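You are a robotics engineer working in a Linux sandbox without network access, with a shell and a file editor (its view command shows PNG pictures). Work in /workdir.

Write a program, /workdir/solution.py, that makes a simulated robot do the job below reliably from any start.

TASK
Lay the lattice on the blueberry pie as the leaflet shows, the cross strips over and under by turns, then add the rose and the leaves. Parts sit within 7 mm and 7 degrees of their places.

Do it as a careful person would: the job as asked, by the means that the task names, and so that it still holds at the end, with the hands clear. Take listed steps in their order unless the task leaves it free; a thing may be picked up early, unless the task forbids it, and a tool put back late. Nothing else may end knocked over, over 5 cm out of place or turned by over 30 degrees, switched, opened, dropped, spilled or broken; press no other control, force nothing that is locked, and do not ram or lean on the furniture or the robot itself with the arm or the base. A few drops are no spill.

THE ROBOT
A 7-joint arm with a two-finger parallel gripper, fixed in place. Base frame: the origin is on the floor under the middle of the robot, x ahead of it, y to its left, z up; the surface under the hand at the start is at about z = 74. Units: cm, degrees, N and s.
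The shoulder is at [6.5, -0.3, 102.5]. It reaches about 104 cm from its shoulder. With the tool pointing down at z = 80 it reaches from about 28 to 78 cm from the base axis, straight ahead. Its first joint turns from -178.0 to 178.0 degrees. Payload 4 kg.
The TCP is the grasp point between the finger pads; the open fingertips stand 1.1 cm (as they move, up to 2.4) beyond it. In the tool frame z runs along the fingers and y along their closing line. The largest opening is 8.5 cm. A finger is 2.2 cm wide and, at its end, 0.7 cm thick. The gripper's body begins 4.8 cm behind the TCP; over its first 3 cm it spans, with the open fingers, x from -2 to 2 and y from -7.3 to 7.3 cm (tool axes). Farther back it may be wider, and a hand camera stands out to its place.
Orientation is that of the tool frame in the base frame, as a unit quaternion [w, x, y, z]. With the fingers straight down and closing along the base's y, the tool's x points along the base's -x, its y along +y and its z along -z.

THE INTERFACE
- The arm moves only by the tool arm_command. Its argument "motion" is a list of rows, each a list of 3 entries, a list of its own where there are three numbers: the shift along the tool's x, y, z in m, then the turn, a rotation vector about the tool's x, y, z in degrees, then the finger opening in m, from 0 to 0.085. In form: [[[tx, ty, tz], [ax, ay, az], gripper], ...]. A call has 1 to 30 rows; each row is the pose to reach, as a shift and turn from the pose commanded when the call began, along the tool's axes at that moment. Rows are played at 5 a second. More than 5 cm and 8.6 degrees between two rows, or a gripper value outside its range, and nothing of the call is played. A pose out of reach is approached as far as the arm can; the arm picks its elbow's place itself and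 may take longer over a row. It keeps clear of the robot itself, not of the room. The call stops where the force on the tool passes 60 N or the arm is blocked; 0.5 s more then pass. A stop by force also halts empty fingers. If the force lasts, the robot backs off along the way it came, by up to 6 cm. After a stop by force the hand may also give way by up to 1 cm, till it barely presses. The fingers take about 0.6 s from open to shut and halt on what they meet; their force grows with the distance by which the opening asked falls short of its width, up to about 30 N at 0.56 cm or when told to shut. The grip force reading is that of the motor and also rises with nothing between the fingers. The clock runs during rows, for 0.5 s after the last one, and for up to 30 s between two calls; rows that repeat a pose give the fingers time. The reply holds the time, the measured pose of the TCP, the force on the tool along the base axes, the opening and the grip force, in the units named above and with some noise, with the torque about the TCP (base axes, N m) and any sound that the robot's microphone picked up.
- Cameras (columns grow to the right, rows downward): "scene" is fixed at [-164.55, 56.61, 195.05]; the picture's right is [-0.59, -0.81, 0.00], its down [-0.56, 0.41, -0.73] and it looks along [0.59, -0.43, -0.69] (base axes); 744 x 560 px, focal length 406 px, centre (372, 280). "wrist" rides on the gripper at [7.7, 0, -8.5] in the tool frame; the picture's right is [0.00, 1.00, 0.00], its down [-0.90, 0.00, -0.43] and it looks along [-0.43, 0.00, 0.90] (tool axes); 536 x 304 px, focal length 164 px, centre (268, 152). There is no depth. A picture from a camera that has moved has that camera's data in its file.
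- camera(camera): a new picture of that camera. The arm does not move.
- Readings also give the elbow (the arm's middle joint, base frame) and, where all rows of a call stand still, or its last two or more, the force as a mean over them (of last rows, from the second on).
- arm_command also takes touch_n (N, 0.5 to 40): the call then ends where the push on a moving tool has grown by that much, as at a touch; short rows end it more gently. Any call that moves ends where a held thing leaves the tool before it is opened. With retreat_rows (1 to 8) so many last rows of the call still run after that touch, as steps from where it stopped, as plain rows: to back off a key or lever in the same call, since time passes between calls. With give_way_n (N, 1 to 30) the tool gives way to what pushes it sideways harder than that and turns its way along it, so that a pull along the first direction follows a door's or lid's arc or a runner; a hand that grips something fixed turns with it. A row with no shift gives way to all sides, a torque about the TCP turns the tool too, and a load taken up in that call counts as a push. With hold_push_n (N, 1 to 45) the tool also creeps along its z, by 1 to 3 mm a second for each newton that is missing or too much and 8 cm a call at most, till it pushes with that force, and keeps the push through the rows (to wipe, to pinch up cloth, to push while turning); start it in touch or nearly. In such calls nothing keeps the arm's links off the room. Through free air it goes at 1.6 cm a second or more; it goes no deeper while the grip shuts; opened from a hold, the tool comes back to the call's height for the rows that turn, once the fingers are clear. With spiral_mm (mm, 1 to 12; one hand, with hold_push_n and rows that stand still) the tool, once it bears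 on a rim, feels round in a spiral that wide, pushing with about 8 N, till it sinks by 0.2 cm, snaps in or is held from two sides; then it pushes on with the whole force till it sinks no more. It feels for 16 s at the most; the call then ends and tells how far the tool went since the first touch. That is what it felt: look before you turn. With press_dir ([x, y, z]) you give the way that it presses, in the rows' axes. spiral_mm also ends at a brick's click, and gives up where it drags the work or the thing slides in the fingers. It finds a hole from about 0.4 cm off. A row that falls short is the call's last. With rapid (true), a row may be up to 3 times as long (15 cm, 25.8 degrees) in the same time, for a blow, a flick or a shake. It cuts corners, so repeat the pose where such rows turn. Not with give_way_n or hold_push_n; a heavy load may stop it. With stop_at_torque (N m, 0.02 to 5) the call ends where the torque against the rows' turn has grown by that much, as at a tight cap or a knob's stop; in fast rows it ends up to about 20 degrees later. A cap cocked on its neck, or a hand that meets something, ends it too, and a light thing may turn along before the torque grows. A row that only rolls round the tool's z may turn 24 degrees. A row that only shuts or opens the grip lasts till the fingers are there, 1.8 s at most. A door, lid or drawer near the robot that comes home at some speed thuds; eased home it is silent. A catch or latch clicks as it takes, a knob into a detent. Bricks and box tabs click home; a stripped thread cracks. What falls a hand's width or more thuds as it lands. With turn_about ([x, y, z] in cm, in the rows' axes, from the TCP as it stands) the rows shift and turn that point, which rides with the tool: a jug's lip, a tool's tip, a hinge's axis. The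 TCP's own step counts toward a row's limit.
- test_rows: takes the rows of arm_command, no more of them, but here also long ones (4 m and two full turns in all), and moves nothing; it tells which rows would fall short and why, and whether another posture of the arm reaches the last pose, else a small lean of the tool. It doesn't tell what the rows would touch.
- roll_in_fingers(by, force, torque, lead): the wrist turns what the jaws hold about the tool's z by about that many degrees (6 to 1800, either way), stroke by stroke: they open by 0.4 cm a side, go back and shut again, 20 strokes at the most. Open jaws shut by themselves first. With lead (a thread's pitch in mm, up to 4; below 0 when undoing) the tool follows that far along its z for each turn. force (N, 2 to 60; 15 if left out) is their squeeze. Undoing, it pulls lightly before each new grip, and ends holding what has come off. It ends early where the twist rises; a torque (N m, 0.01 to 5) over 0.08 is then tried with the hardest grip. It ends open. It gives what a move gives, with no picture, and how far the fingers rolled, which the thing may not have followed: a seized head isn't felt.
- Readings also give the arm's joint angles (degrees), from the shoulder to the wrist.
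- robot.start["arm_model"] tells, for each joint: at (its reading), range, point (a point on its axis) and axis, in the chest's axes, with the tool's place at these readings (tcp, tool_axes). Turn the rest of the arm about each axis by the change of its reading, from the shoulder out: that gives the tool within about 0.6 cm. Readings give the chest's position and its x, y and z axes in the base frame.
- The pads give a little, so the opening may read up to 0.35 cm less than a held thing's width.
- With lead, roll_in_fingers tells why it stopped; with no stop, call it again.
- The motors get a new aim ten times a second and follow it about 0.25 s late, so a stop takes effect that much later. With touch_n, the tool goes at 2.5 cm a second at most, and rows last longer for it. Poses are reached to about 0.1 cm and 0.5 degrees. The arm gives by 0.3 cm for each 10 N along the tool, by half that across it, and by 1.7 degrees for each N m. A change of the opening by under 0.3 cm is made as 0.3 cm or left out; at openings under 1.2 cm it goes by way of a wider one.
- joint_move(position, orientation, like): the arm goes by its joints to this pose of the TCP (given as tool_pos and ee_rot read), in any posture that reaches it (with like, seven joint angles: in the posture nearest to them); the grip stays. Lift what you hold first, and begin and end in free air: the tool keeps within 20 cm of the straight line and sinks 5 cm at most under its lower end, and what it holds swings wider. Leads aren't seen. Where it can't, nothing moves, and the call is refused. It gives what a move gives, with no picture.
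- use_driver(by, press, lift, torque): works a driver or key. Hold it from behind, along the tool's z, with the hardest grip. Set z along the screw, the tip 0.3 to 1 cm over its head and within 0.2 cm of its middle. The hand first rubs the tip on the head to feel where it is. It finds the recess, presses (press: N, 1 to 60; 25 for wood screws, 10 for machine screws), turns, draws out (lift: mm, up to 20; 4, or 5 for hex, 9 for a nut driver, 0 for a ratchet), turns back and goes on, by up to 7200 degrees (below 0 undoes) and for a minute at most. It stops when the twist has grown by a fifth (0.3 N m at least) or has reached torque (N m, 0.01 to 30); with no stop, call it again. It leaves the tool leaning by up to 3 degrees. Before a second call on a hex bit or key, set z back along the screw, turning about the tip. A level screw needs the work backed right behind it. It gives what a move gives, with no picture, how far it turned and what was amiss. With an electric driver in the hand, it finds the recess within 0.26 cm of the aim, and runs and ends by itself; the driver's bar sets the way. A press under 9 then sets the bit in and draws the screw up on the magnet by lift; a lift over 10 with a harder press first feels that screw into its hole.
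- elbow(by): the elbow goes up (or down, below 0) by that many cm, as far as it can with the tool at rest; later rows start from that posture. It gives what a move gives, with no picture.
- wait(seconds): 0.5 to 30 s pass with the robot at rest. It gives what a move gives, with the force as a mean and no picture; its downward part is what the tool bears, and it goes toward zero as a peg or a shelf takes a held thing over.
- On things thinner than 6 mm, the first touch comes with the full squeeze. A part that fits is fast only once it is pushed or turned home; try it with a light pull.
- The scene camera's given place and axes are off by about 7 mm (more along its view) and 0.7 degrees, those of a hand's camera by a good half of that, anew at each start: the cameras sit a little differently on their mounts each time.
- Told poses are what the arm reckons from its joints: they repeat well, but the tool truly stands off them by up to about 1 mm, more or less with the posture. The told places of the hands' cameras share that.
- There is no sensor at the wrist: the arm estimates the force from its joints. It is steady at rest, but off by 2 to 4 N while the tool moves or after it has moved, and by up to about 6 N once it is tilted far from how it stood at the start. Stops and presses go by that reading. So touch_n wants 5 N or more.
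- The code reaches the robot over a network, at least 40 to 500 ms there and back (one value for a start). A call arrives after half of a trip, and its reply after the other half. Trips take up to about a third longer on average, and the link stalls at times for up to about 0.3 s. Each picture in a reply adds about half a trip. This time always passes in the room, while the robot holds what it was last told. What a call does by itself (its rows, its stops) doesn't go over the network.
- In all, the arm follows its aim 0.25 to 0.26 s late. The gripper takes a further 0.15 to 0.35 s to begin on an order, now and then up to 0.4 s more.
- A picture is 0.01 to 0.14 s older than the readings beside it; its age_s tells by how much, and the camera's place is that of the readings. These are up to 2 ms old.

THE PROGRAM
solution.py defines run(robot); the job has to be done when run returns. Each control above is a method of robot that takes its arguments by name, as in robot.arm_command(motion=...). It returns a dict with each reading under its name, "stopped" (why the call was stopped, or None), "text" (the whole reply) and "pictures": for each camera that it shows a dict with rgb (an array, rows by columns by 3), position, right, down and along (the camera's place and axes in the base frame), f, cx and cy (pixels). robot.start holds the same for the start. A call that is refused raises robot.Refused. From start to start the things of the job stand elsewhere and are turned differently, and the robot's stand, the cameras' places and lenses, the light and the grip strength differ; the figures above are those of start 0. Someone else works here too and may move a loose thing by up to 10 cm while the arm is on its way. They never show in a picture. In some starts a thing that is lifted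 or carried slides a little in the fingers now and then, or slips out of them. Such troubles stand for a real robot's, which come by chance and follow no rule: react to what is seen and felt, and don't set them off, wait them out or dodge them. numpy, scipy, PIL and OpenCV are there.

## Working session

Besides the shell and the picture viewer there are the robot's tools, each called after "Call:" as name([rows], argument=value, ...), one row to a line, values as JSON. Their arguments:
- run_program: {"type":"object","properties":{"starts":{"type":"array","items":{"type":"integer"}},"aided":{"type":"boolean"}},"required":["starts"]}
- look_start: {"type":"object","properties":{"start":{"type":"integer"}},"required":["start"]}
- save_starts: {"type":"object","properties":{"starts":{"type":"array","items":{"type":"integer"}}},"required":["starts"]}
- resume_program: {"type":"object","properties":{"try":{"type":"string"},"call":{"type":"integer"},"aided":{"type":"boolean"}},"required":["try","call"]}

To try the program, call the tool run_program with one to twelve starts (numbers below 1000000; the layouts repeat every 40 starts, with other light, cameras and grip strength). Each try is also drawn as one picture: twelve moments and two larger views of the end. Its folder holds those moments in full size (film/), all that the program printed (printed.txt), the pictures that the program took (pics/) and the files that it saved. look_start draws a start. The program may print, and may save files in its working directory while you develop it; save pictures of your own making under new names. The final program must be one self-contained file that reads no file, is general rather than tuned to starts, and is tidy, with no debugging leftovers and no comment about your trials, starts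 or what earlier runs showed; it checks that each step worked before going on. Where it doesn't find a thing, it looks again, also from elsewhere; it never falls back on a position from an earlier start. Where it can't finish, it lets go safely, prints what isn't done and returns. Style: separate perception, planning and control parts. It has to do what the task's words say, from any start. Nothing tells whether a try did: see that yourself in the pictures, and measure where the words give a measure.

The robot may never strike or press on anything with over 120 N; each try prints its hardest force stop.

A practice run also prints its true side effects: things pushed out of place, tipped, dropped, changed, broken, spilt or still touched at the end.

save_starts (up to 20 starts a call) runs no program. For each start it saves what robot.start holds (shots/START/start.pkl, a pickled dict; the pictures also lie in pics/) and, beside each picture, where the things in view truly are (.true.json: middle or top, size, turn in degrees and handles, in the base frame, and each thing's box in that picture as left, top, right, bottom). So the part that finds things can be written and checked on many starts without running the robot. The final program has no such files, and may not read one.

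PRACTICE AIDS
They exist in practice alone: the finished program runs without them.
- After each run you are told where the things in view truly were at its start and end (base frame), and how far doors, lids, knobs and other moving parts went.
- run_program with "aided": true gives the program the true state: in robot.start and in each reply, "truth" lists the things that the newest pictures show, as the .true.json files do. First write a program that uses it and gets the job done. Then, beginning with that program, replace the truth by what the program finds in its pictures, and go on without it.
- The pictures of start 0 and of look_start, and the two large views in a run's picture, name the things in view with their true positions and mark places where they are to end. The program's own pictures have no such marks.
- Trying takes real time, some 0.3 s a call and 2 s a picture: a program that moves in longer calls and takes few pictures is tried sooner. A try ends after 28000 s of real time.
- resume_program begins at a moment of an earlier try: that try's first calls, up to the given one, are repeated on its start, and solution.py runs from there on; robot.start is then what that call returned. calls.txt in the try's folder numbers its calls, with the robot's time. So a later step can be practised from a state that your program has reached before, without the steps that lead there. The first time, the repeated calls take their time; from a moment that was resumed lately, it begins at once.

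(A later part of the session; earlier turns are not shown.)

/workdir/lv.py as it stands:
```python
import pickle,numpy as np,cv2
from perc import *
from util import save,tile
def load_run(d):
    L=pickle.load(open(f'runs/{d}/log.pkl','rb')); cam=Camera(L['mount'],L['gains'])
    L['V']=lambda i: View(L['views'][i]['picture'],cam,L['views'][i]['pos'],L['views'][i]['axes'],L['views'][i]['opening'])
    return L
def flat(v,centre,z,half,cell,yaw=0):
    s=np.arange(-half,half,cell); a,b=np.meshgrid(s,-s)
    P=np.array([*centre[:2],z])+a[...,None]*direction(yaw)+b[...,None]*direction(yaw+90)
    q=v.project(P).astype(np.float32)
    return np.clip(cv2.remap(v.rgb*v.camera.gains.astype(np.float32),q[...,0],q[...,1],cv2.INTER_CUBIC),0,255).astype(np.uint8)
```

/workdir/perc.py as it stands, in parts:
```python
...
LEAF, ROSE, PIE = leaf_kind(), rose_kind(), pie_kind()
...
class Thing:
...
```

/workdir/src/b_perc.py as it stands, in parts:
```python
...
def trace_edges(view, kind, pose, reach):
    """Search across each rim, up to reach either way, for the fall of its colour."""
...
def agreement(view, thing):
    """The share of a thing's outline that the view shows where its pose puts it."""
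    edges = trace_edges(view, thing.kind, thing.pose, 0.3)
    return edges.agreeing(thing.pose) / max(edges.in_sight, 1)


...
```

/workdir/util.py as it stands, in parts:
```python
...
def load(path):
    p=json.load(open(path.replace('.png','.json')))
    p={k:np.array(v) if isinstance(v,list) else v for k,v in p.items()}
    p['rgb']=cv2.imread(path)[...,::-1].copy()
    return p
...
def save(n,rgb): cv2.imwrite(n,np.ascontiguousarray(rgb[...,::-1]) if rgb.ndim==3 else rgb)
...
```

Call:
run_program(starts=[29,60,61,62,63,64,65,66,67,68,69,100], aided=true)

```text
start 29: the program ran to its end; ended at 397 s after 269 calls; force stops 0; side effects: none; picture: runs/026_start29/film.png
truly, at the start (base frame, cm): short frozen strip middle [34.7, -24.1, 75.2], turned -6.0 degrees; long frozen strip middle [35.7, -14.1, 75.2], turned -6.0 degrees; short frozen strip middle [35.2, -19.1, 75.2], turned -6.0 degrees; short frozen strip middle [34.3, 56.1, 75.2], turned 0.0 degrees; long frozen strip middle [36.3, -9.2, 75.2], turned -6.0 degrees; long frozen strip middle [36.8, -4.2, 75.2], turned -6.0 degrees; long frozen strip middle [34.2, 46.1, 75.2], turned 0.0 degrees; short frozen strip middle [34.2, 51.1, 75.2], turned 0.0 degrees; long frozen strip middle [34.2, 41.1, 75.2], turned 0.0 degrees; long frozen strip middle [34.2, 36.1, 75.2], turned 0.0 degrees; pastry leaf middle [51.1, 53.4, 75.2], turned -90.0 degrees; pastry leaf middle [51.0, 46.0, 75.2], turned -90.0 degrees; pastry leaf middle [51.0, 38.6, 75.2], turned -90.0 degrees; pastry leaf middle [53.2, -8.5, 75.2], turned -96.0 degrees; pastry leaf middle [52.5, -15.9, 75.2], turned -96.0 degrees; pastry leaf middle [51.7, -23.2, 75.2], turned -96.0 degrees
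truly, at the end (base frame, cm): short frozen strip middle [32.9, 16.5, 79.5], turned 90.0 degrees; long frozen strip middle [41.5, 12.1, 80.0], turned 1.0 degrees; short frozen strip middle [41.7, 7.7, 79.0], turned 0.0 degrees; short frozen strip middle [50.4, 16.6, 79.5], turned 90.0 degrees; long frozen strip middle [37.3, 16.4, 79.5], turned 90.0 degrees; long frozen strip middle [41.5, 16.4, 79.5], turned 90.0 degrees; long frozen strip middle [41.6, 20.9, 80.0], turned 0.0 degrees; short frozen strip middle [41.6, 25.3, 79.0], turned 0.0 degrees; long frozen strip middle [45.9, 16.5, 79.5], turned 90.0 degrees; long frozen strip middle [41.6, 16.4, 79.0], turned 0.0 degrees; pastry leaf middle [41.6, 12.2, 80.5], turned -92.0 degrees; pastry leaf middle [41.7, 21.0, 80.5], turned -89.0 degrees; pastry leaf middle [48.2, 12.1, 80.5], turned 145.0 degrees; pastry leaf middle [35.0, 20.9, 80.5], turned -35.0 degrees; pastry leaf middle [35.0, 12.1, 80.5], turned 33.0 degrees; pastry leaf middle [48.2, 21.0, 80.5], turned 35.0 degrees
The lattice, the rose and the leaves are in place.
 | cpu 30 pics 84

start 60: the program ran to its end; ended at 411 s after 259 calls; force stops 0; side effects: none; picture: runs/026_start60/film.png
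truly, at the start (base frame, cm): short frozen strip middle [43.3, -33.8, 75.2], turned -4.0 degrees; long frozen strip middle [43.9, -23.9, 75.2], turned -4.0 degrees; short frozen strip middle [43.6, -28.8, 75.2], turned -4.0 degrees; short frozen strip middle [39.2, 47.4, 75.2], turned -3.0 degrees; long frozen strip middle [44.3, -18.9, 75.2], turned -4.0 degrees; long frozen strip middle [44.6, -13.9, 75.2], turned -4.0 degrees; long frozen strip middle [38.8, 37.4, 75.2], turned -3.0 degrees; short frozen strip middle [39.0, 42.4, 75.2], turned -3.0 degrees; long frozen strip middle [38.6, 32.4, 75.2], turned -3.0 degrees; long frozen strip middle [38.3, 27.4, 75.2], turned -3.0 degrees; pastry leaf middle [55.9, 44.0, 75.2], turned -93.0 degrees; pastry leaf middle [55.6, 36.6, 75.2], turned -93.0 degrees; pastry leaf middle [55.2, 29.2, 75.2], turned -93.0 degrees; pastry leaf middle [61.2, -17.6, 75.2], turned -94.0 degrees; pastry leaf middle [60.7, -25.0, 75.2], turned -94.0 degrees; pastry leaf middle [60.2, -32.4, 75.2], turned -94.0 degrees
truly, at the end (base frame, cm): short frozen strip middle [55.3, 6.6, 79.5], turned 90.0 degrees; long frozen strip middle [46.5, 2.1, 80.0], turned 0.0 degrees; short frozen strip middle [46.5, -2.3, 79.0], turned 0.0 degrees; short frozen strip middle [37.7, 6.6, 79.5], turned 90.0 degrees; long frozen strip middle [50.9, 6.6, 79.5], turned 90.0 degrees; long frozen strip middle [46.5, 6.6, 79.0], turned 0.0 degrees; long frozen strip middle [46.5, 10.9, 80.0], turned 0.0 degrees; short frozen strip middle [46.5, 15.3, 79.0], turned -1.0 degrees; long frozen strip middle [42.0, 6.7, 79.5], turned 90.0 degrees; long frozen strip middle [46.4, 6.8, 79.5], turned 90.0 degrees; pastry leaf middle [46.5, 2.2, 80.5],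 turned -92.0 degrees; pastry leaf middle [53.2, 2.1, 80.5], turned 145.0 degrees; pastry leaf middle [39.9, 10.9, 80.5], turned 147.0 degrees; pastry leaf middle [39.9, 2.2, 80.5], turned 34.0 degrees; pastry leaf middle [53.1, 11.0, 80.5], turned 33.0 degrees; pastry leaf middle [46.5, 11.1, 80.5], turned 89.0 degrees
The lattice, the rose and the leaves are in place.
 | cpu 18 pics 78

start 61: the program ran to its end; ended at 415 s after 257 calls; force stops 0; side effects: none; picture: runs/026_start61/film.png
truly, at the start (base frame, cm): short frozen strip middle [48.3, -29.2, 75.2], turned -2.0 degrees; long frozen strip middle [48.7, -19.2, 75.2], turned -2.0 degrees; short frozen strip middle [48.5, -24.2, 75.2], turned -2.0 degrees; short frozen strip middle [46.8, 52.7, 75.2], turned 1.0 degrees; long frozen strip middle [48.9, -14.2, 75.2], turned -2.0 degrees; long frozen strip middle [49.1, -9.2, 75.2], turned -2.0 degrees; long frozen strip middle [47.0, 42.7, 75.2], turned 1.0 degrees; short frozen strip middle [46.9, 47.7, 75.2], turned 1.0 degrees; long frozen strip middle [47.1, 37.7, 75.2], turned 1.0 degrees; long frozen strip middle [47.2, 32.7, 75.2], turned 1.0 degrees; pastry leaf middle [63.7, 50.5, 75.2], turned -89.0 degrees; pastry leaf middle [63.8, 43.1, 75.2], turned -89.0 degrees; pastry leaf middle [64.0, 35.7, 75.2], turned -89.0 degrees; pastry leaf middle [65.8, -12.4, 75.2], turned -92.0 degrees; pastry leaf middle [65.5, -19.8, 75.2], turned -92.0 degrees; pastry leaf middle [65.2, -27.2, 75.2], turned -92.0 degrees
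truly, at the end (base frame, cm): short frozen strip middle [60.3, 11.6, 79.5], turned 90.0 degrees; long frozen strip middle [51.6, 7.0, 80.0], turned 0.0 degrees; short frozen strip middle [51.6, 2.6, 79.0], turned -1.0 degrees; short frozen strip middle [42.8, 11.5, 79.5], turned 89.0 degrees; long frozen strip middle [55.9, 11.5, 79.5], turned 90.0 degrees; long frozen strip middle [51.6, 11.4, 79.0], turned 0.0 degrees; long frozen strip middle [51.6, 15.9, 80.0], turned 0.0 degrees; short frozen strip middle [51.6, 20.3, 79.0], turned 0.0 degrees; long frozen strip middle [47.0, 11.5, 79.5], turned 90.0 degrees; long frozen strip middle [51.5, 11.5, 79.5], turned 90.0 degrees; pastry leaf middle [51.5, 7.1, 80.5], turned -92.0 degrees; pastry leaf middle [51.5, 15.9, 80.5], turned -90.0 degrees; pastry leaf middle [58.1, 7.0, 80.5], turned 146.0 degrees; pastry leaf middle [44.9, 15.9, 80.5], turned -33.0 degrees; pastry leaf middle [44.9, 7.2, 80.5], turned 34.0 degrees; pastry leaf middle [58.2, 15.9, 80.5], turned 33.0 degrees
The lattice, the rose and the leaves are in place.
 | cpu 18 pics 78

start 62: the program ran to its end; ended at 364 s after 257 calls; force stops 0; side effects: none; picture: runs/026_start62/film.png
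truly, at the start (base frame, cm): short frozen strip middle [46.5, -29.1, 75.2], turned 1.0 degrees; long frozen strip middle [46.3, -19.1, 75.2], turned 1.0 degrees; short frozen strip middle [46.4, -24.1, 75.2], turned 1.0 degrees; short frozen strip middle [47.9, 52.5, 75.2], turned 0.0 degrees; long frozen strip middle [46.2, -14.1, 75.2], turned 1.0 degrees; long frozen strip middle [46.1, -9.1, 75.2], turned 1.0 degrees; long frozen strip middle [47.9, 42.5, 75.2], turned 0.0 degrees; short frozen strip middle [47.9, 47.5, 75.2], turned 0.0 degrees; long frozen strip middle [47.9, 37.5, 75.2], turned 0.0 degrees; long frozen strip middle [47.9, 32.5, 75.2], turned 0.0 degrees; pastry leaf middle [64.7, 49.9, 75.2], turned -90.0 degrees; pastry leaf middle [64.7, 42.5, 75.2], turned -90.0 degrees; pastry leaf middle [64.7, 35.1, 75.2], turned -90.0 degrees; pastry leaf middle [63.0, -11.3, 75.2], turned -89.0 degrees; pastry leaf middle [63.1, -18.7, 75.2], turned -89.0 degrees; pastry leaf middle [63.3, -26.1, 75.2], turned -89.0 degrees
truly, at the end (base frame, cm): short frozen strip middle [60.3, 11.4, 79.5], turned 90.0 degrees; long frozen strip middle [51.6, 7.0, 80.0], turned 0.0 degrees; short frozen strip middle [51.6, 2.5, 79.0], turned 0.0 degrees; short frozen strip middle [42.7, 11.5, 79.5], turned 90.0 degrees; long frozen strip middle [47.2, 11.5, 79.5], turned 90.0 degrees; long frozen strip middle [51.6, 11.5, 79.0], turned 0.0 degrees; long frozen strip middle [51.6, 15.8, 80.0], turned 0.0 degrees; short frozen strip middle [51.6, 20.2, 79.0], turned 0.0 degrees; long frozen strip middle [56.0, 11.5, 79.5], turned 90.0 degrees; long frozen strip middle [51.6, 11.5, 79.5], turned 90.0 degrees; pastry leaf middle [51.5, 7.1, 80.5], turned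 -92.0 degrees; pastry leaf middle [51.5, 15.9, 80.5], turned -89.0 degrees; pastry leaf middle [58.2, 7.0, 80.5], turned 145.0 degrees; pastry leaf middle [44.9, 15.8, 80.5], turned -33.0 degrees; pastry leaf middle [44.9, 7.1, 80.5], turned 34.0 degrees; pastry leaf middle [58.1, 15.9, 80.5], turned 34.0 degrees
The lattice, the rose and the leaves are in place.
slid@68 | cpu 18 pics 78

start 63: the program ran to its end; ended at 448 s after 282 calls; force stops 0; side effects: none; picture: runs/026_start63/film.png
truly, at the start (base frame, cm): short frozen strip middle [60.4, 4.1, 75.2], turned 51.0 degrees; long frozen strip middle [52.6, 10.4, 75.2], turned 51.0 degrees; short frozen strip middle [56.5, 7.2, 75.2], turned 51.0 degrees; short frozen strip middle [2.9, 60.7, 75.2], turned 46.0 degrees; long frozen strip middle [48.7, 13.6, 75.2], turned 51.0 degrees; long frozen strip middle [44.9, 16.7, 75.2], turned 51.0 degrees; long frozen strip middle [10.1, 53.7, 75.2], turned 46.0 degrees; short frozen strip middle [6.5, 57.2, 75.2], turned 46.0 degrees; long frozen strip middle [13.6, 50.2, 75.2], turned 46.0 degrees; long frozen strip middle [17.2, 46.7, 75.2], turned 46.0 degrees; pastry leaf middle [21.8, 65.7, 75.2], turned -44.0 degrees; pastry leaf middle [27.1, 60.6, 75.2], turned -44.0 degrees; pastry leaf middle [57.5, 28.1, 75.2], turned -39.0 degrees; pastry leaf middle [63.2, 23.4, 75.2], turned -39.0 degrees; pastry leaf middle [69.0, 18.7, 75.2], turned -39.0 degrees; pastry rose middle [25.1, 22.1, 74.7], turned -9.0 degrees
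truly, at the end (base frame, cm): short frozen strip middle [29.2, 31.3, 79.5], turned 135.0 degrees; long frozen strip middle [38.5, 34.4, 80.0], turned 45.0 degrees; short frozen strip middle [41.7, 31.3, 79.0], turned 45.0 degrees; short frozen strip middle [41.6, 43.8, 79.5], turned 135.0 degrees; long frozen strip middle [32.2, 34.4, 79.5], turned 135.0 degrees; long frozen strip middle [35.4, 37.6, 79.5], turned 135.0 degrees; long frozen strip middle [32.3, 40.6, 80.0], turned 45.0 degrees; short frozen strip middle [29.1, 43.7, 79.0], turned 44.0 degrees; long frozen strip middle [38.5, 40.5, 79.5], turned 135.0 degrees; long frozen strip middle [35.3, 37.5, 79.0], turned 45.0 degrees; pastry leaf middle [38.4, 34.5, 80.5], turned -44.0 degrees; pastry leaf middle [32.1, 40.6, 80.5], turned -45.0 degrees; pastry leaf middle [36.9, 45.3, 80.5], turned -101.0 degrees; pastry leaf middle [27.7, 36.0, 80.5], turned 13.0 degrees; pastry leaf middle [33.9, 29.7, 80.5], turned 80.0 degrees; pastry leaf middle [43.1, 39.0, 80.5], turned 11.0 degrees
The lattice, the rose and the leaves are in place.
 | cpu 42 pics 90

start 64: the program ran to its end; ended at 385 s after 257 calls; force stops 0; side effects: none; picture: runs/026_start64/film.png
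truly, at the start (base frame, cm): short frozen strip middle [46.6, -28.6, 75.2], turned 3.0 degrees; long frozen strip middle [46.2, -18.6, 75.2], turned 3.0 degrees; short frozen strip middle [46.4, -23.6, 75.2], turned 3.0 degrees; short frozen strip middle [44.2, 52.0, 75.2], turned -2.0 degrees; long frozen strip middle [45.9, -13.7, 75.2], turned 3.0 degrees; long frozen strip middle [45.7, -8.7, 75.2], turned 3.0 degrees; long frozen strip middle [43.9, 42.0, 75.2], turned -2.0 degrees; short frozen strip middle [44.0, 47.0, 75.2], turned -2.0 degrees; long frozen strip middle [43.8, 37.0, 75.2], turned -2.0 degrees; long frozen strip middle [43.6, 32.0, 75.2], turned -2.0 degrees; pastry leaf middle [60.9, 49.0, 75.2], turned -92.0 degrees; pastry leaf middle [60.7, 41.6, 75.2], turned -92.0 degrees; pastry leaf middle [60.5, 34.2, 75.2], turned -92.0 degrees; pastry leaf middle [62.6, -10.5, 75.2], turned -87.0 degrees; pastry leaf middle [62.9, -17.8, 75.2], turned -87.0 degrees; pastry leaf middle [63.3, -25.2, 75.2], turned -87.0 degrees
truly, at the end (base frame, cm): short frozen strip middle [60.3, 11.5, 79.5], turned 90.0 degrees; long frozen strip middle [51.6, 7.0, 80.0], turned 0.0 degrees; short frozen strip middle [51.6, 2.6, 79.0], turned 0.0 degrees; short frozen strip middle [42.8, 11.6, 79.5], turned 90.0 degrees; long frozen strip middle [56.0, 11.5, 79.5], turned 90.0 degrees; long frozen strip middle [51.6, 11.4, 79.0], turned 0.0 degrees; long frozen strip middle [51.5, 15.8, 80.0], turned 0.0 degrees; short frozen strip middle [51.7, 20.2, 79.0], turned 0.0 degrees; long frozen strip middle [47.1, 11.5, 79.5], turned 90.0 degrees; long frozen strip middle [51.5, 11.5, 79.5], turned 90.0 degrees; pastry leaf middle [51.6, 7.1, 80.5], turned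 -90.0 degrees; pastry leaf middle [51.5, 15.9, 80.5], turned -90.0 degrees; pastry leaf middle [58.1, 7.0, 80.5], turned 147.0 degrees; pastry leaf middle [44.9, 15.8, 80.5], turned -32.0 degrees; pastry leaf middle [44.9, 7.1, 80.5], turned 32.0 degrees; pastry leaf middle [58.1, 15.8, 80.5], turned 34.0 degrees
The lattice, the rose and the leaves are in place.
 | cpu 18 pics 78

start 65: the program ran to its end; ended at 350 s after 257 calls; force stops 0; side effects: none; picture: runs/026_start65/film.png
truly, at the start (base frame, cm): short frozen strip middle [56.2, 8.9, 75.2], turned 41.0 degrees; long frozen strip middle [49.6, 16.4, 75.2], turned 41.0 degrees; short frozen strip middle [52.9, 12.7, 75.2], turned 41.0 degrees; short frozen strip middle [-0.3, 65.9, 75.2], turned 49.0 degrees; long frozen strip middle [46.4, 20.2, 75.2], turned 41.0 degrees; long frozen strip middle [43.1, 24.0, 75.2], turned 41.0 degrees; long frozen strip middle [7.3, 59.4, 75.2], turned 49.0 degrees; short frozen strip middle [3.5, 62.6, 75.2], turned 49.0 degrees; long frozen strip middle [11.1, 56.1, 75.2], turned 49.0 degrees; long frozen strip middle [14.9, 52.9, 75.2], turned 49.0 degrees; pastry leaf middle [12.6, 76.9, 75.2], turned -41.0 degrees; pastry leaf middle [18.2, 72.1, 75.2], turned -41.0 degrees; pastry leaf middle [23.9, 67.3, 75.2], turned -41.0 degrees; pastry leaf middle [57.5, 33.0, 75.2], turned -49.0 degrees; pastry leaf middle [62.4, 27.4, 75.2], turned -49.0 degrees; pastry leaf middle [67.2, 21.8, 75.2], turned -49.0 degrees
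truly, at the end (base frame, cm): short frozen strip middle [38.1, 47.3, 79.5], turned 135.0 degrees; long frozen strip middle [35.0, 37.8, 80.0], turned 45.0 degrees; short frozen strip middle [38.2, 34.9, 79.0], turned 45.0 degrees; short frozen strip middle [25.6, 34.8, 79.5], turned 135.0 degrees; long frozen strip middle [35.0, 44.2, 79.5], turned 135.0 degrees; long frozen strip middle [31.9, 41.0, 79.0], turned 45.0 degrees; long frozen strip middle [28.7, 44.1, 80.0], turned 45.0 degrees; short frozen strip middle [25.7, 47.2, 79.0], turned 45.0 degrees; long frozen strip middle [28.8, 38.0, 79.5], turned 135.0 degrees; long frozen strip middle [31.9, 41.0, 79.5], turned 135.0 degrees; pastry leaf middle [35.0, 37.9, 80.5], turned -45.0 degrees; pastry leaf middle [28.6, 44.1, 80.5], turned -45.0 degrees; pastry leaf middle [39.7, 42.6, 80.5], turned -168.0 degrees; pastry leaf middle [24.1, 39.5, 80.5], turned 13.0 degrees; pastry leaf middle [30.3, 33.3, 80.5], turned 79.0 degrees; pastry leaf middle [33.4, 48.8, 80.5], turned 78.0 degrees
The lattice, the rose and the leaves are in place.
 | cpu 18 pics 78

start 66: the program ran to its end; ended at 352 s after 259 calls; force stops 0; side effects: none; picture: runs/026_start66/film.png
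truly, at the start (base frame, cm): short frozen strip middle [68.1, 5.3, 75.2], turned 44.0 degrees; long frozen strip middle [61.1, 12.4, 75.2], turned 44.0 degrees; short frozen strip middle [64.6, 8.8, 75.2], turned 44.0 degrees; short frozen strip middle [9.5, 62.5, 75.2], turned 44.0 degrees; long frozen strip middle [57.7, 16.0, 75.2], turned 44.0 degrees; long frozen strip middle [54.2, 19.6, 75.2], turned 44.0 degrees; long frozen strip middle [16.4, 55.2, 75.2], turned 44.0 degrees; short frozen strip middle [12.9, 58.8, 75.2], turned 44.0 degrees; long frozen strip middle [19.8, 51.6, 75.2], turned 44.0 degrees; long frozen strip middle [23.3, 48.0, 75.2], turned 44.0 degrees; pastry leaf middle [23.4, 72.2, 75.2], turned -46.0 degrees; pastry leaf middle [28.5, 66.8, 75.2], turned -46.0 degrees; pastry leaf middle [33.6, 61.5, 75.2], turned -46.0 degrees; pastry leaf middle [68.1, 29.4, 75.2], turned -46.0 degrees; pastry leaf middle [73.2, 24.1, 75.2], turned -46.0 degrees; pastry leaf middle [78.4, 18.8, 75.2], turned -46.0 degrees
truly, at the end (base frame, cm): short frozen strip middle [48.6, 43.7, 79.5], turned 135.0 degrees; long frozen strip middle [45.5, 34.5, 80.0], turned 45.0 degrees; short frozen strip middle [48.7, 31.4, 79.0], turned 45.0 degrees; short frozen strip middle [36.2, 31.4, 79.5], turned 135.0 degrees; long frozen strip middle [45.4, 40.6, 79.5], turned 135.0 degrees; long frozen strip middle [42.5, 37.6, 79.0], turned 45.0 degrees; long frozen strip middle [39.3, 40.6, 80.0], turned 45.0 degrees; short frozen strip middle [36.3, 43.8, 79.0], turned 45.0 degrees; long frozen strip middle [39.3, 34.4, 79.5], turned 135.0 degrees; long frozen strip middle [42.4, 37.6, 79.5], turned 135.0 degrees; pastry leaf middle [39.1, 40.7,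 80.5], turned -45.0 degrees; pastry leaf middle [44.0, 45.3, 80.5], turned -100.0 degrees; pastry leaf middle [34.6, 36.0, 80.5], turned -167.0 degrees; pastry leaf middle [40.8, 29.7, 80.5], turned 79.0 degrees; pastry leaf middle [50.3, 39.1, 80.5], turned 13.0 degrees; pastry leaf middle [45.5, 34.4, 80.5], turned -46.0 degrees
The lattice, the rose and the leaves are in place.
 | cpu 18 pics 78

start 67: the program ran to its end; ended at 397 s after 259 calls; force stops 0; side effects: none; picture: runs/026_start67/film.png
truly, at the start (base frame, cm): short frozen strip middle [69.1, 8.0, 75.2], turned 43.0 degrees; long frozen strip middle [62.3, 15.3, 75.2], turned 43.0 degrees; short frozen strip middle [65.7, 11.6, 75.2], turned 43.0 degrees; short frozen strip middle [10.9, 64.5, 75.2], turned 44.0 degrees; long frozen strip middle [58.9, 19.0, 75.2], turned 43.0 degrees; long frozen strip middle [55.5, 22.7, 75.2], turned 43.0 degrees; long frozen strip middle [17.9, 57.4, 75.2], turned 44.0 degrees; short frozen strip middle [14.4, 60.9, 75.2], turned 44.0 degrees; long frozen strip middle [21.4, 53.8, 75.2], turned 44.0 degrees; long frozen strip middle [24.9, 50.2, 75.2], turned 44.0 degrees; pastry leaf middle [24.7, 74.4, 75.2], turned -46.0 degrees; pastry leaf middle [29.9, 69.1, 75.2], turned -46.0 degrees; pastry leaf middle [35.1, 63.9, 75.2], turned -46.0 degrees; pastry leaf middle [69.6, 32.2, 75.2], turned -47.0 degrees; pastry leaf middle [74.7, 26.7, 75.2], turned -47.0 degrees; pastry leaf middle [79.7, 21.3, 75.2], turned -47.0 degrees
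truly, at the end (base frame, cm): short frozen strip middle [48.7, 43.7, 79.5], turned 135.0 degrees; long frozen strip middle [45.6, 34.4, 80.0], turned 45.0 degrees; short frozen strip middle [48.7, 31.3, 79.0], turned 45.0 degrees; short frozen strip middle [36.2, 31.3, 79.5], turned 135.0 degrees; long frozen strip middle [45.6, 40.6, 79.5], turned 135.0 degrees; long frozen strip middle [42.5, 37.5, 79.0], turned 45.0 degrees; long frozen strip middle [39.3, 40.6, 80.0], turned 45.0 degrees; short frozen strip middle [36.3, 43.7, 79.0], turned 45.0 degrees; long frozen strip middle [39.3, 34.4, 79.5], turned 135.0 degrees; long frozen strip middle [42.6, 37.5, 79.5], turned 135.0 degrees; pastry leaf middle [39.3, 40.7, 80.5], turned -45.0 degrees; pastry leaf middle [44.1, 45.3, 80.5], turned -101.0 degrees; pastry leaf middle [34.7, 35.9, 80.5], turned -170.0 degrees; pastry leaf middle [41.0, 29.8, 80.5], turned 78.0 degrees; pastry leaf middle [50.2, 39.1, 80.5], turned 11.0 degrees; pastry leaf middle [45.5, 34.4, 80.5], turned -44.0 degrees
The lattice, the rose and the leaves are in place.
 | cpu 18 pics 78

start 68: the program ran to its end; ended at 459 s after 257 calls; force stops 0; side effects: none; picture: runs/026_start68/film.png
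truly, at the start (base frame, cm): short frozen strip middle [43.0, -29.2, 75.2], turned -2.0 degrees; long frozen strip middle [43.3, -19.2, 75.2], turned -2.0 degrees; short frozen strip middle [43.2, -24.2, 75.2], turned -2.0 degrees; short frozen strip middle [41.2, 51.7, 75.2], turned 0.0 degrees; long frozen strip middle [43.5, -14.2, 75.2], turned -2.0 degrees; long frozen strip middle [43.6, -9.2, 75.2], turned -2.0 degrees; long frozen strip middle [41.2, 41.7, 75.2], turned 0.0 degrees; short frozen strip middle [41.2, 46.7, 75.2], turned 0.0 degrees; long frozen strip middle [41.2, 36.7, 75.2], turned 0.0 degrees; long frozen strip middle [41.2, 31.7, 75.2], turned 0.0 degrees; pastry leaf middle [58.0, 49.1, 75.2], turned -90.0 degrees; pastry leaf middle [58.0, 41.7, 75.2], turned -90.0 degrees; pastry leaf middle [58.0, 34.3, 75.2], turned -90.0 degrees; pastry leaf middle [60.3, -12.3, 75.2], turned -92.0 degrees; pastry leaf middle [60.1, -19.7, 75.2], turned -92.0 degrees; pastry leaf middle [59.9, -27.1, 75.2], turned -92.0 degrees
truly, at the end (base frame, cm): short frozen strip middle [55.3, 11.6, 79.5], turned 90.0 degrees; long frozen strip middle [46.5, 7.1, 80.0], turned 0.0 degrees; short frozen strip middle [46.5, 2.7, 79.0], turned 0.0 degrees; short frozen strip middle [37.8, 11.5, 79.5], turned 90.0 degrees; long frozen strip middle [50.8, 11.6, 79.5], turned 90.0 degrees; long frozen strip middle [46.5, 11.5, 79.5], turned 90.0 degrees; long frozen strip middle [46.5, 15.9, 80.0], turned 0.0 degrees; short frozen strip middle [46.6, 20.3, 79.0], turned 0.0 degrees; long frozen strip middle [42.1, 11.5, 79.5], turned 90.0 degrees; long frozen strip middle [46.6, 11.6, 79.0], turned 0.0 degrees; pastry leaf middle [46.5, 7.1, 80.5], turned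 -91.0 degrees; pastry leaf middle [46.5, 15.9, 80.5], turned -89.0 degrees; pastry leaf middle [53.2, 7.1, 80.5], turned 145.0 degrees; pastry leaf middle [39.9, 15.9, 80.5], turned -33.0 degrees; pastry leaf middle [39.9, 7.2, 80.5], turned 35.0 degrees; pastry leaf middle [53.2, 15.9, 80.5], turned 35.0 degrees
The lattice, the rose and the leaves are in place.
 | cpu 18 pics 78

start 69: the program ran to its end; ended at 432 s after 269 calls; force stops 0; side effects: none; picture: runs/026_start69/film.png
truly, at the start (base frame, cm): short frozen strip middle [34.7, -24.1, 75.2], turned -6.0 degrees; long frozen strip middle [35.7, -14.1, 75.2], turned -6.0 degrees; short frozen strip middle [35.2, -19.1, 75.2], turned -6.0 degrees; short frozen strip middle [34.3, 56.1, 75.2], turned 0.0 degrees; long frozen strip middle [36.3, -9.2, 75.2], turned -6.0 degrees; long frozen strip middle [36.8, -4.2, 75.2], turned -6.0 degrees; long frozen strip middle [34.2, 46.1, 75.2], turned 0.0 degrees; short frozen strip middle [34.2, 51.1, 75.2], turned 0.0 degrees; long frozen strip middle [34.2, 41.1, 75.2], turned 0.0 degrees; long frozen strip middle [34.2, 36.1, 75.2], turned 0.0 degrees; pastry leaf middle [51.0, 46.0, 75.2], turned -90.0 degrees; pastry leaf middle [51.0, 38.6, 75.2], turned -90.0 degrees; pastry leaf middle [53.2, -8.5, 75.2], turned -96.0 degrees; pastry leaf middle [52.5, -15.9, 75.2], turned -96.0 degrees; pastry leaf middle [51.7, -23.2, 75.2], turned -96.0 degrees; pastry rose middle [25.2, 7.3, 74.7], turned -93.0 degrees
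truly, at the end (base frame, cm): short frozen strip middle [32.8, 16.5, 79.5], turned 90.0 degrees; long frozen strip middle [41.5, 12.1, 80.0], turned 0.0 degrees; short frozen strip middle [41.5, 7.7, 79.0], turned 0.0 degrees; short frozen strip middle [50.3, 16.6, 79.5], turned 90.0 degrees; long frozen strip middle [37.2, 16.5, 79.5], turned 90.0 degrees; long frozen strip middle [41.6, 16.5, 79.5], turned 90.0 degrees; long frozen strip middle [41.6, 20.9, 80.0], turned 0.0 degrees; short frozen strip middle [41.6, 25.2, 79.0], turned 0.0 degrees; long frozen strip middle [46.0, 16.5, 79.5], turned 90.0 degrees; long frozen strip middle [41.5, 16.5, 79.0], turned 0.0 degrees; pastry leaf middle [41.5, 12.2, 80.5], turned -89.0 degrees; pastry leaf middle [41.6, 20.9, 80.5], turned -88.0 degrees; pastry leaf middle [48.1, 12.0, 80.5], turned 145.0 degrees; pastry leaf middle [35.0, 20.9, 80.5], turned -34.0 degrees; pastry leaf middle [34.9, 12.1, 80.5], turned 34.0 degrees; pastry leaf middle [48.1, 20.9, 80.5], turned 33.0 degrees
The lattice, the rose and the leaves are in place.
 | cpu 30 pics 84

start 100: the program ran to its end; ended at 31 s after 13 calls; force stops 0; side effects: none; picture: runs/026_start100/film.png
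truly, at the start (base frame, cm): short frozen strip middle [43.3, -33.8, 75.2], turned -4.0 degrees; long frozen strip middle [43.9, -23.8, 75.2], turned -4.0 degrees; short frozen strip middle [43.6, -28.8, 75.2], turned -4.0 degrees; short frozen strip middle [39.2, 47.4, 75.2], turned -3.0 degrees; long frozen strip middle [44.3, -18.9, 75.2], turned -4.0 degrees; long frozen strip middle [44.6, -13.9, 75.2], turned -4.0 degrees; long frozen strip middle [38.8, 37.4, 75.2], turned -3.0 degrees; short frozen strip middle [39.0, 42.4, 75.2], turned -3.0 degrees; long frozen strip middle [38.6, 32.4, 75.2], turned -3.0 degrees; long frozen strip middle [38.3, 27.4, 75.2], turned -3.0 degrees; pastry leaf middle [55.9, 44.0, 75.2], turned -93.0 degrees; pastry leaf middle [55.6, 36.6, 75.2], turned -93.0 degrees; pastry leaf middle [55.2, 29.3, 75.2], turned -93.0 degrees; pastry leaf middle [61.2, -17.6, 75.2], turned -94.0 degrees; pastry leaf middle [60.7, -25.0, 75.2], turned -94.0 degrees; pastry leaf middle [60.2, -32.4, 75.2], turned -94.0 degrees
truly, at the end (base frame, cm): short frozen strip middle [43.3, -33.8, 75.2], turned -4.0 degrees; long frozen strip middle [43.9, -23.8, 75.2], turned -4.0 degrees; short frozen strip middle [43.6, -28.8, 75.2], turned -4.0 degrees; short frozen strip middle [39.2, 47.4, 75.2], turned -3.0 degrees; long frozen strip middle [44.3, -18.9, 75.2], turned -4.0 degrees; long frozen strip middle [44.6, -13.9, 75.2], turned -4.0 degrees; long frozen strip middle [38.8, 37.4, 75.2], turned -3.0 degrees; short frozen strip middle [39.0, 42.4, 75.2], turned -3.0 degrees; long frozen strip middle [38.6, 32.4, 75.2], turned -3.0 degrees; long frozen strip middle [38.3, 27.4, 75.2], turned -3.0 degrees; pastry leaf middle [55.9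, 44.0, 75.2], turned -93.0 degrees; pastry leaf middle [55.6, 36.6, 75.2], turned -93.0 degrees; pastry rose middle [27.0, -5.3, 74.7], turned 125.0 degrees
Not done: bottom strip at (0.0, 0.0), bottom strip at (-8.8, 0.0), bottom strip at (8.8, 0.0), cross strip at (0.0, 0.0), cross strip at (0.0, -4.4), cross strip at (0.0, 4.4), cross strip at (0.0, -8
short short | cpu 0 pics 6
```

```bash
cd /workdir && cut -c1-200 runs/026_start100/log.txt; cat runs/026_start100/calls.txt | tr '\n' ';'; python3 - <<'E'
from lv import *
from PIL import Image
L=load_run('026_start100'); print(np.array(L['joints']).round(0)); print([v['pos'].round(1) for v in L['views']])
W=Image.new('RGB',(536*3,304*2))
for i,v in enumerate(L['views']): W.paste(Image.fromarray(np.asarray(v['picture']['rgb']).astype(np.uint8)),((i%3)*536,(i//3)*304))
W.save('v/a.png')
for s in (29,63,69):
    L=load_run('026_start%d'%s); n=[e for e in L['events'] if e[0]=='locate'][0][1][0]; p=Thing(PIE,L['pie'])
    print(s,[round(float(agreement(L['V'](i),p)),2) for i in range(1,n)],[trace_edges(L['V'](i),PIE,p.pose,.3).in_sight for i in range(1,7)])
for s in (60,61,62,64,65,66,67,68):
    L=load_run('026_start%d'%s); p=Thing(PIE,L['pie']); print(s,[round(float(agreement(L['V'](i),p)),2) for i in range(1,7)])
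E
```

```text
   SHORT 60.71 117.22
   SHORT 15.10 107.13
Stopped: the arm is held up on its way.
Not done: bottom strip at (0.0, 0.0), bottom strip at (-8.8, 0.0), bottom strip at (8.8, 0.0), cross strip at (0.0, 0.0), cross strip at (0.0, -4.4), cross strip at (0.0, 4.4), cross strip at (0.0, -8
1 8.4 s joint_move;2 8.6 s camera;3 11.9 s arm_command;4 12.2 s camera;5 15.1 s arm_command;6 15.4 s camera;7 19.4 s arm_command;8 19.7 s camera;9 24.9 s arm_command;10 25.1 s camera;11 28.1 s arm_command;12 29.5 s arm_command;13 30.5 s arm_command;[[ -13.   26.    5.   81.   -3.   73.    2.]
 [  13.    8.  -12.   95.    2.   77.   -5.]
 [  42.   15.  -32.   89.    8.   78.  -16.]
 [ -10.    8.   16.   95.   -2.   77.    6.]
 [  69.   30.  -65.   81.   27.   86.  -33.]
 [  18.   25. -115.  110.   22.   82.  -74.]
 [  12.   21. -115.  110.   18.   80.  -85.]
 [  12.   21. -115.  109.   18.   80.  -85.]]
[array([ 52.7, -13.2, 100.3]), array([ 52.8, -13.2, 100.3]), array([ 39.4,  14.4, 105.9]), array([ 20.9,  36.4, 105.9]), array([ 39.4, -14.4, 106. ]), array([ -7.4,  41.4, 105.9])]
29 [0.93, 0.69, 0.59, 1.0, 1.0, 0.98, 0.93, 0.67, 0.61, 1.0, 1.0, 0.97] [np.int64(338), np.int64(184), np.int64(179), np.int64(303), np.int64(307), np.int64(304)]
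63 [0.93, 0.77, 0.65, 1.0, 0.99, 0.95, 0.93, 0.77, 0.59, 1.0, 0.99, 0.95, 0.93, 0.77, 0.61, 1.0, 0.99, 0.96] [np.int64(338), np.int64(163), np.int64(144), np.int64(302), np.int64(300), np.int64(288)]
69 [0.95, 0.72, 0.55, 1.0, 0.99, 1.0, 0.94, 0.67, 0.63, 1.0, 0.99, 0.99] [np.int64(338), np.int64(162), np.int64(173), np.int64(302), np.int64(301), np.int64(302)]
60 [0.93, 0.85, 0.73, 1.0, 1.0, 1.0]
61 [0.93, 0.79, 0.67, 1.0, 1.0, 0.98]
62 [1.0, 0.69, 0.66, 1.0, 0.98, 0.98]
64 [0.94, 0.7, 0.65, 1.0, 0.97, 0.98]
65 [1.0, 0.69, 0.62, 1.0, 0.98, 0.96]
66 [0.99, 0.71, 0.72, 1.0, 0.98, 1.0]
67 [1.0, 0.7, 0.7, 1.0, 0.97, 0.95]
68 [0.97, 0.8, 0.81, 1.0, 1.0, 1.0]
```

View /workdir/v/a.png

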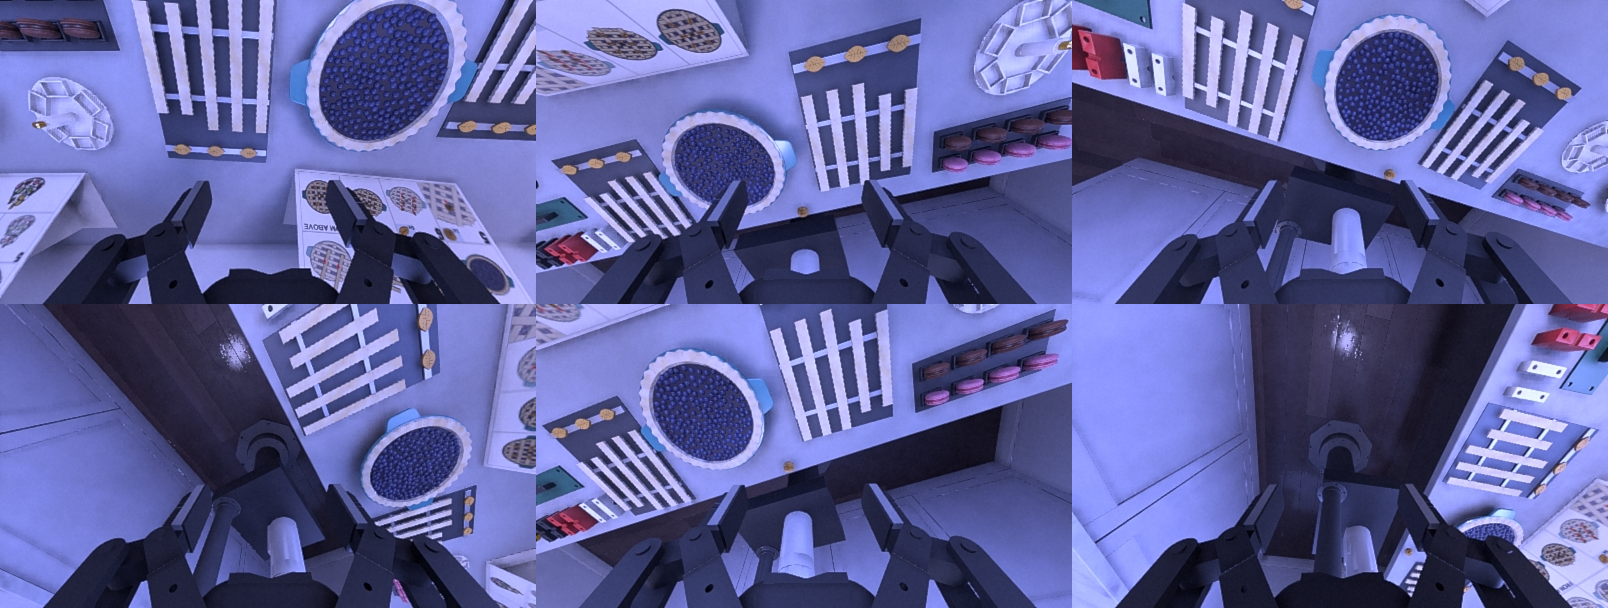

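Call:
save_starts(starts=[100,101,102,103,104,105,106,107,108,109,120,121,123,124,125,126,127,128,129,130])

```text
shots/100: start.pkl, pics/000_scene.true.json, pics/000_wrist.true.json
shots/101: start.pkl, pics/000_scene.true.json, pics/000_wrist.true.json
shots/102: start.pkl, pics/000_scene.true.json, pics/000_wrist.true.json
shots/103: start.pkl, pics/000_scene.true.json, pics/000_wrist.true.json
shots/104: start.pkl, pics/000_scene.true.json, pics/000_wrist.true.json
shots/105: start.pkl, pics/000_scene.true.json, pics/000_wrist.true.json
shots/106: start.pkl, pics/000_scene.true.json, pics/000_wrist.true.json
shots/107: start.pkl, pics/000_scene.true.json, pics/000_wrist.true.json
shots/108: start.pkl, pics/000_scene.true.json, pics/000_wrist.true.json
shots/109: start.pkl, pics/000_scene.true.json, pics/000_wrist.true.json
shots/120: start.pkl, pics/000_scene.true.json, pics/000_wrist.true.json
shots/121: start.pkl, pics/000_scene.true.json, pics/000_wrist.true.json
shots/123: start.pkl, pics/000_scene.true.json, pics/000_wrist.true.json
shots/124: start.pkl, pics/000_scene.true.json, pics/000_wrist.true.json
shots/125: start.pkl, pics/000_scene.true.json, pics/000_wrist.true.json
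shots/126: start.pkl, pics/000_scene.true.json, pics/000_wrist.true.json
shots/127: start.pkl, pics/000_scene.true.json, pics/000_wrist.true.json
shots/128: start.pkl, pics/000_scene.true.json, pics/000_wrist.true.json
shots/129: start.pkl, pics/000_scene.true.json, pics/000_wrist.true.json
shots/130: start.pkl, pics/000_scene.true.json, pics/000_wrist.true.json
```

```bash
cd /workdir && python3 - <<'E'
import pickle,glob,numpy as np
G={}
for d in sorted(glob.glob('runs/0[12]*_*/log.pkl')):
    L=pickle.load(open(d,'rb'))
    if 'gains' in L: G[d.split('start')[1].split('/')[0]]=L['gains']
print(' '.join('%s:%.2f,%.2f,%.2f'%(k,g[0]/g[1],g[2]/g[1],g[1]) for k,g in G.items()))
E
```

```text
2:0.96,0.99,1.09 4:1.00,0.93,0.90 1:1.04,0.95,0.89 10:1.04,0.96,0.75 11:0.98,0.97,0.86 12:0.99,0.95,0.81 13:0.96,1.02,0.90 14:1.01,0.97,0.90 15:0.95,0.99,1.03 17:0.99,1.00,0.98 9:1.02,0.96,0.90 16:0.99,1.01,0.95 6:1.00,0.97,0.86 0:0.92,1.03,1.14 18:1.02,0.94,0.95 19:1.00,0.97,0.85 3:0.95,1.00,0.78 7:0.99,0.99,1.02 122:1.02,1.01,0.83 163:1.01,0.95,0.90 204:1.00,0.94,0.88 245:0.98,1.01,0.92 286:1.06,0.94,0.80 327:1.01,0.96,0.91 368:1.01,0.96,0.84 40:1.03,0.97,0.87 409:0.98,0.97,0.96 450:0.98,1.00,1.04 491:0.93,1.00,1.00 81:1.07,0.94,0.85 1000:0.96,0.99,1.02 2001:0.97,0.99,1.04 3002:1.01,0.95,0.81 4003:0.97,1.02,0.85 532:0.99,0.96,0.80 573:1.00,0.92,0.78 614:0.99,0.93,0.82 655:1.02,0.92,1.04 696:1.00,0.96,0.96 737:1.07,0.91,0.93 778:1.08,0.93,0.75 819:1.01,0.96,0.92 41:1.01,0.97,0.90 42:0.95,0.96,0.90 44:1.00,1.00,0.89 45:0.99,1.01,0.82 48:0.97,1.03,0.76 55:1.04,0.94,0.91 51:1.01,1.01,1.10 57:0.96,1.04,1.08 20:1.04,0.91,0.78 29:0.99,0.95,0.87 100:0.94,0.84,0.98 60:1.02,0.98,0.93 61:1.00,0.93,0.93 62:0.96,0.99,0.98 63:1.02,0.97,0.88 64:1.04,0.94,0.91 65:0.97,0.99,0.97 66:0.98,1.00,0.93 67:0.99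,0.97,1.05 68:0.94,1.02,1.06 69:0.98,1.00,0.79
```

Call:
save_starts(starts=[500000,500001,500002,500003,500004,500005,500006,500007,500008,500009,500010,500011,500012,500013,500014,500015,500016,500017,500018,500019])

```text
shots/500000: start.pkl, pics/000_scene.true.json, pics/000_wrist.true.json
shots/500001: start.pkl, pics/000_scene.true.json, pics/000_wrist.true.json
shots/500002: start.pkl, pics/000_scene.true.json, pics/000_wrist.true.json
shots/500003: start.pkl, pics/000_scene.true.json, pics/000_wrist.true.json
shots/500004: start.pkl, pics/000_scene.true.json, pics/000_wrist.true.json
shots/500005: start.pkl, pics/000_scene.true.json, pics/000_wrist.true.json
shots/500006: start.pkl, pics/000_scene.true.json, pics/000_wrist.true.json
shots/500007: start.pkl, pics/000_scene.true.json, pics/000_wrist.true.json
shots/500008: start.pkl, pics/000_scene.true.json, pics/000_wrist.true.json
shots/500009: start.pkl, pics/000_scene.true.json, pics/000_wrist.true.json
shots/500010: start.pkl, pics/000_scene.true.json, pics/000_wrist.true.json
shots/500011: start.pkl, pics/000_scene.true.json, pics/000_wrist.true.json
shots/500012: start.pkl, pics/000_scene.true.json, pics/000_wrist.true.json
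shots/500013: start.pkl, pics/000_scene.true.json, pics/000_wrist.true.json
shots/500014: start.pkl, pics/000_scene.true.json, pics/000_wrist.true.json
shots/500015: start.pkl, pics/000_scene.true.json, pics/000_wrist.true.json
shots/500016: start.pkl, pics/000_scene.true.json, pics/000_wrist.true.json
shots/500017: start.pkl, pics/000_scene.true.json, pics/000_wrist.true.json
shots/500018: start.pkl, pics/000_scene.true.json, pics/000_wrist.true.json
shots/500019: start.pkl, pics/000_scene.true.json, pics/000_wrist.true.json
```

Call:
save_starts(starts=[700010,700011,700012,700013,700014,700015,700016,700017,700018,700019,700020,700021,700022,700023,700024,700025,700026,700027,700028,700029])

```text
shots/700010: start.pkl, pics/000_scene.true.json, pics/000_wrist.true.json
shots/700011: start.pkl, pics/000_scene.true.json, pics/000_wrist.true.json
shots/700012: start.pkl, pics/000_scene.true.json, pics/000_wrist.true.json
shots/700013: start.pkl, pics/000_scene.true.json, pics/000_wrist.true.json
shots/700014: start.pkl, pics/000_scene.true.json, pics/000_wrist.true.json
shots/700015: start.pkl, pics/000_scene.true.json, pics/000_wrist.true.json
shots/700016: start.pkl, pics/000_scene.true.json, pics/000_wrist.true.json
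shots/700017: start.pkl, pics/000_scene.true.json, pics/000_wrist.true.json
shots/700018: start.pkl, pics/000_scene.true.json, pics/000_wrist.true.json
shots/700019: start.pkl, pics/000_scene.true.json, pics/000_wrist.true.json
shots/700020: start.pkl, pics/000_scene.true.json, pics/000_wrist.true.json
shots/700021: start.pkl, pics/000_scene.true.json, pics/000_wrist.true.json
shots/700022: start.pkl, pics/000_scene.true.json, pics/000_wrist.true.json
shots/700023: start.pkl, pics/000_scene.true.json, pics/000_wrist.true.json
shots/700024: start.pkl, pics/000_scene.true.json, pics/000_wrist.true.json
shots/700025: start.pkl, pics/000_scene.true.json, pics/000_wrist.true.json
shots/700026: start.pkl, pics/000_scene.true.json, pics/000_wrist.true.json
shots/700027: start.pkl, pics/000_scene.true.json, pics/000_wrist.true.json
shots/700028: start.pkl, pics/000_scene.true.json, pics/000_wrist.true.json
shots/700029: start.pkl, pics/000_scene.true.json, pics/000_wrist.true.json
```

Call:
save_starts(starts=[9000,9001,9002,9003,9004,9005,9006,9007,9008,9009,9020,9021,9022,9023,9024,9025,9026,9027,9028,9029])

```text
shots/9000: start.pkl, pics/000_scene.true.json, pics/000_wrist.true.json
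shots/9001: start.pkl, pics/000_scene.true.json, pics/000_wrist.true.json
shots/9002: start.pkl, pics/000_scene.true.json, pics/000_wrist.true.json
shots/9003: start.pkl, pics/000_scene.true.json, pics/000_wrist.true.json
shots/9004: start.pkl, pics/000_scene.true.json, pics/000_wrist.true.json
shots/9005: start.pkl, pics/000_scene.true.json, pics/000_wrist.true.json
shots/9006: start.pkl, pics/000_scene.true.json, pics/000_wrist.true.json
shots/9007: start.pkl, pics/000_scene.true.json, pics/000_wrist.true.json
shots/9008: start.pkl, pics/000_scene.true.json, pics/000_wrist.true.json
shots/9009: start.pkl, pics/000_scene.true.json, pics/000_wrist.true.json
shots/9020: start.pkl, pics/000_scene.true.json, pics/000_wrist.true.json
shots/9021: start.pkl, pics/000_scene.true.json, pics/000_wrist.true.json
shots/9022: start.pkl, pics/000_scene.true.json, pics/000_wrist.true.json
shots/9023: start.pkl, pics/000_scene.true.json, pics/000_wrist.true.json
shots/9024: start.pkl, pics/000_scene.true.json, pics/000_wrist.true.json
shots/9025: start.pkl, pics/000_scene.true.json, pics/000_wrist.true.json
shots/9026: start.pkl, pics/000_scene.true.json, pics/000_wrist.true.json
shots/9027: start.pkl, pics/000_scene.true.json, pics/000_wrist.true.json
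shots/9028: start.pkl, pics/000_scene.true.json, pics/000_wrist.true.json
shots/9029: start.pkl, pics/000_scene.true.json, pics/000_wrist.true.json
```

```bash
cd /workdir && python3 - <<'E'
from PIL import Image, ImageDraw
import glob,os
fs=sorted([f for f in glob.glob('shots/*/pics/000_wrist.png') if int(f.split('/')[1])>=100],key=lambda f:int(f.split('/')[1]))
print(len(fs))
W=Image.new('RGB',(200*10,114*((len(fs)+9)//10)))
for i,f in enumerate(fs):
    im=Image.open(f).resize((200,114),Image.LANCZOS); ImageDraw.Draw(im).text((4,100),f.split('/')[1],fill='yellow'); W.paste(im,((i%10)*200,(i//10)*114))
W.save('v/a.png')
E
```

```text
80
```

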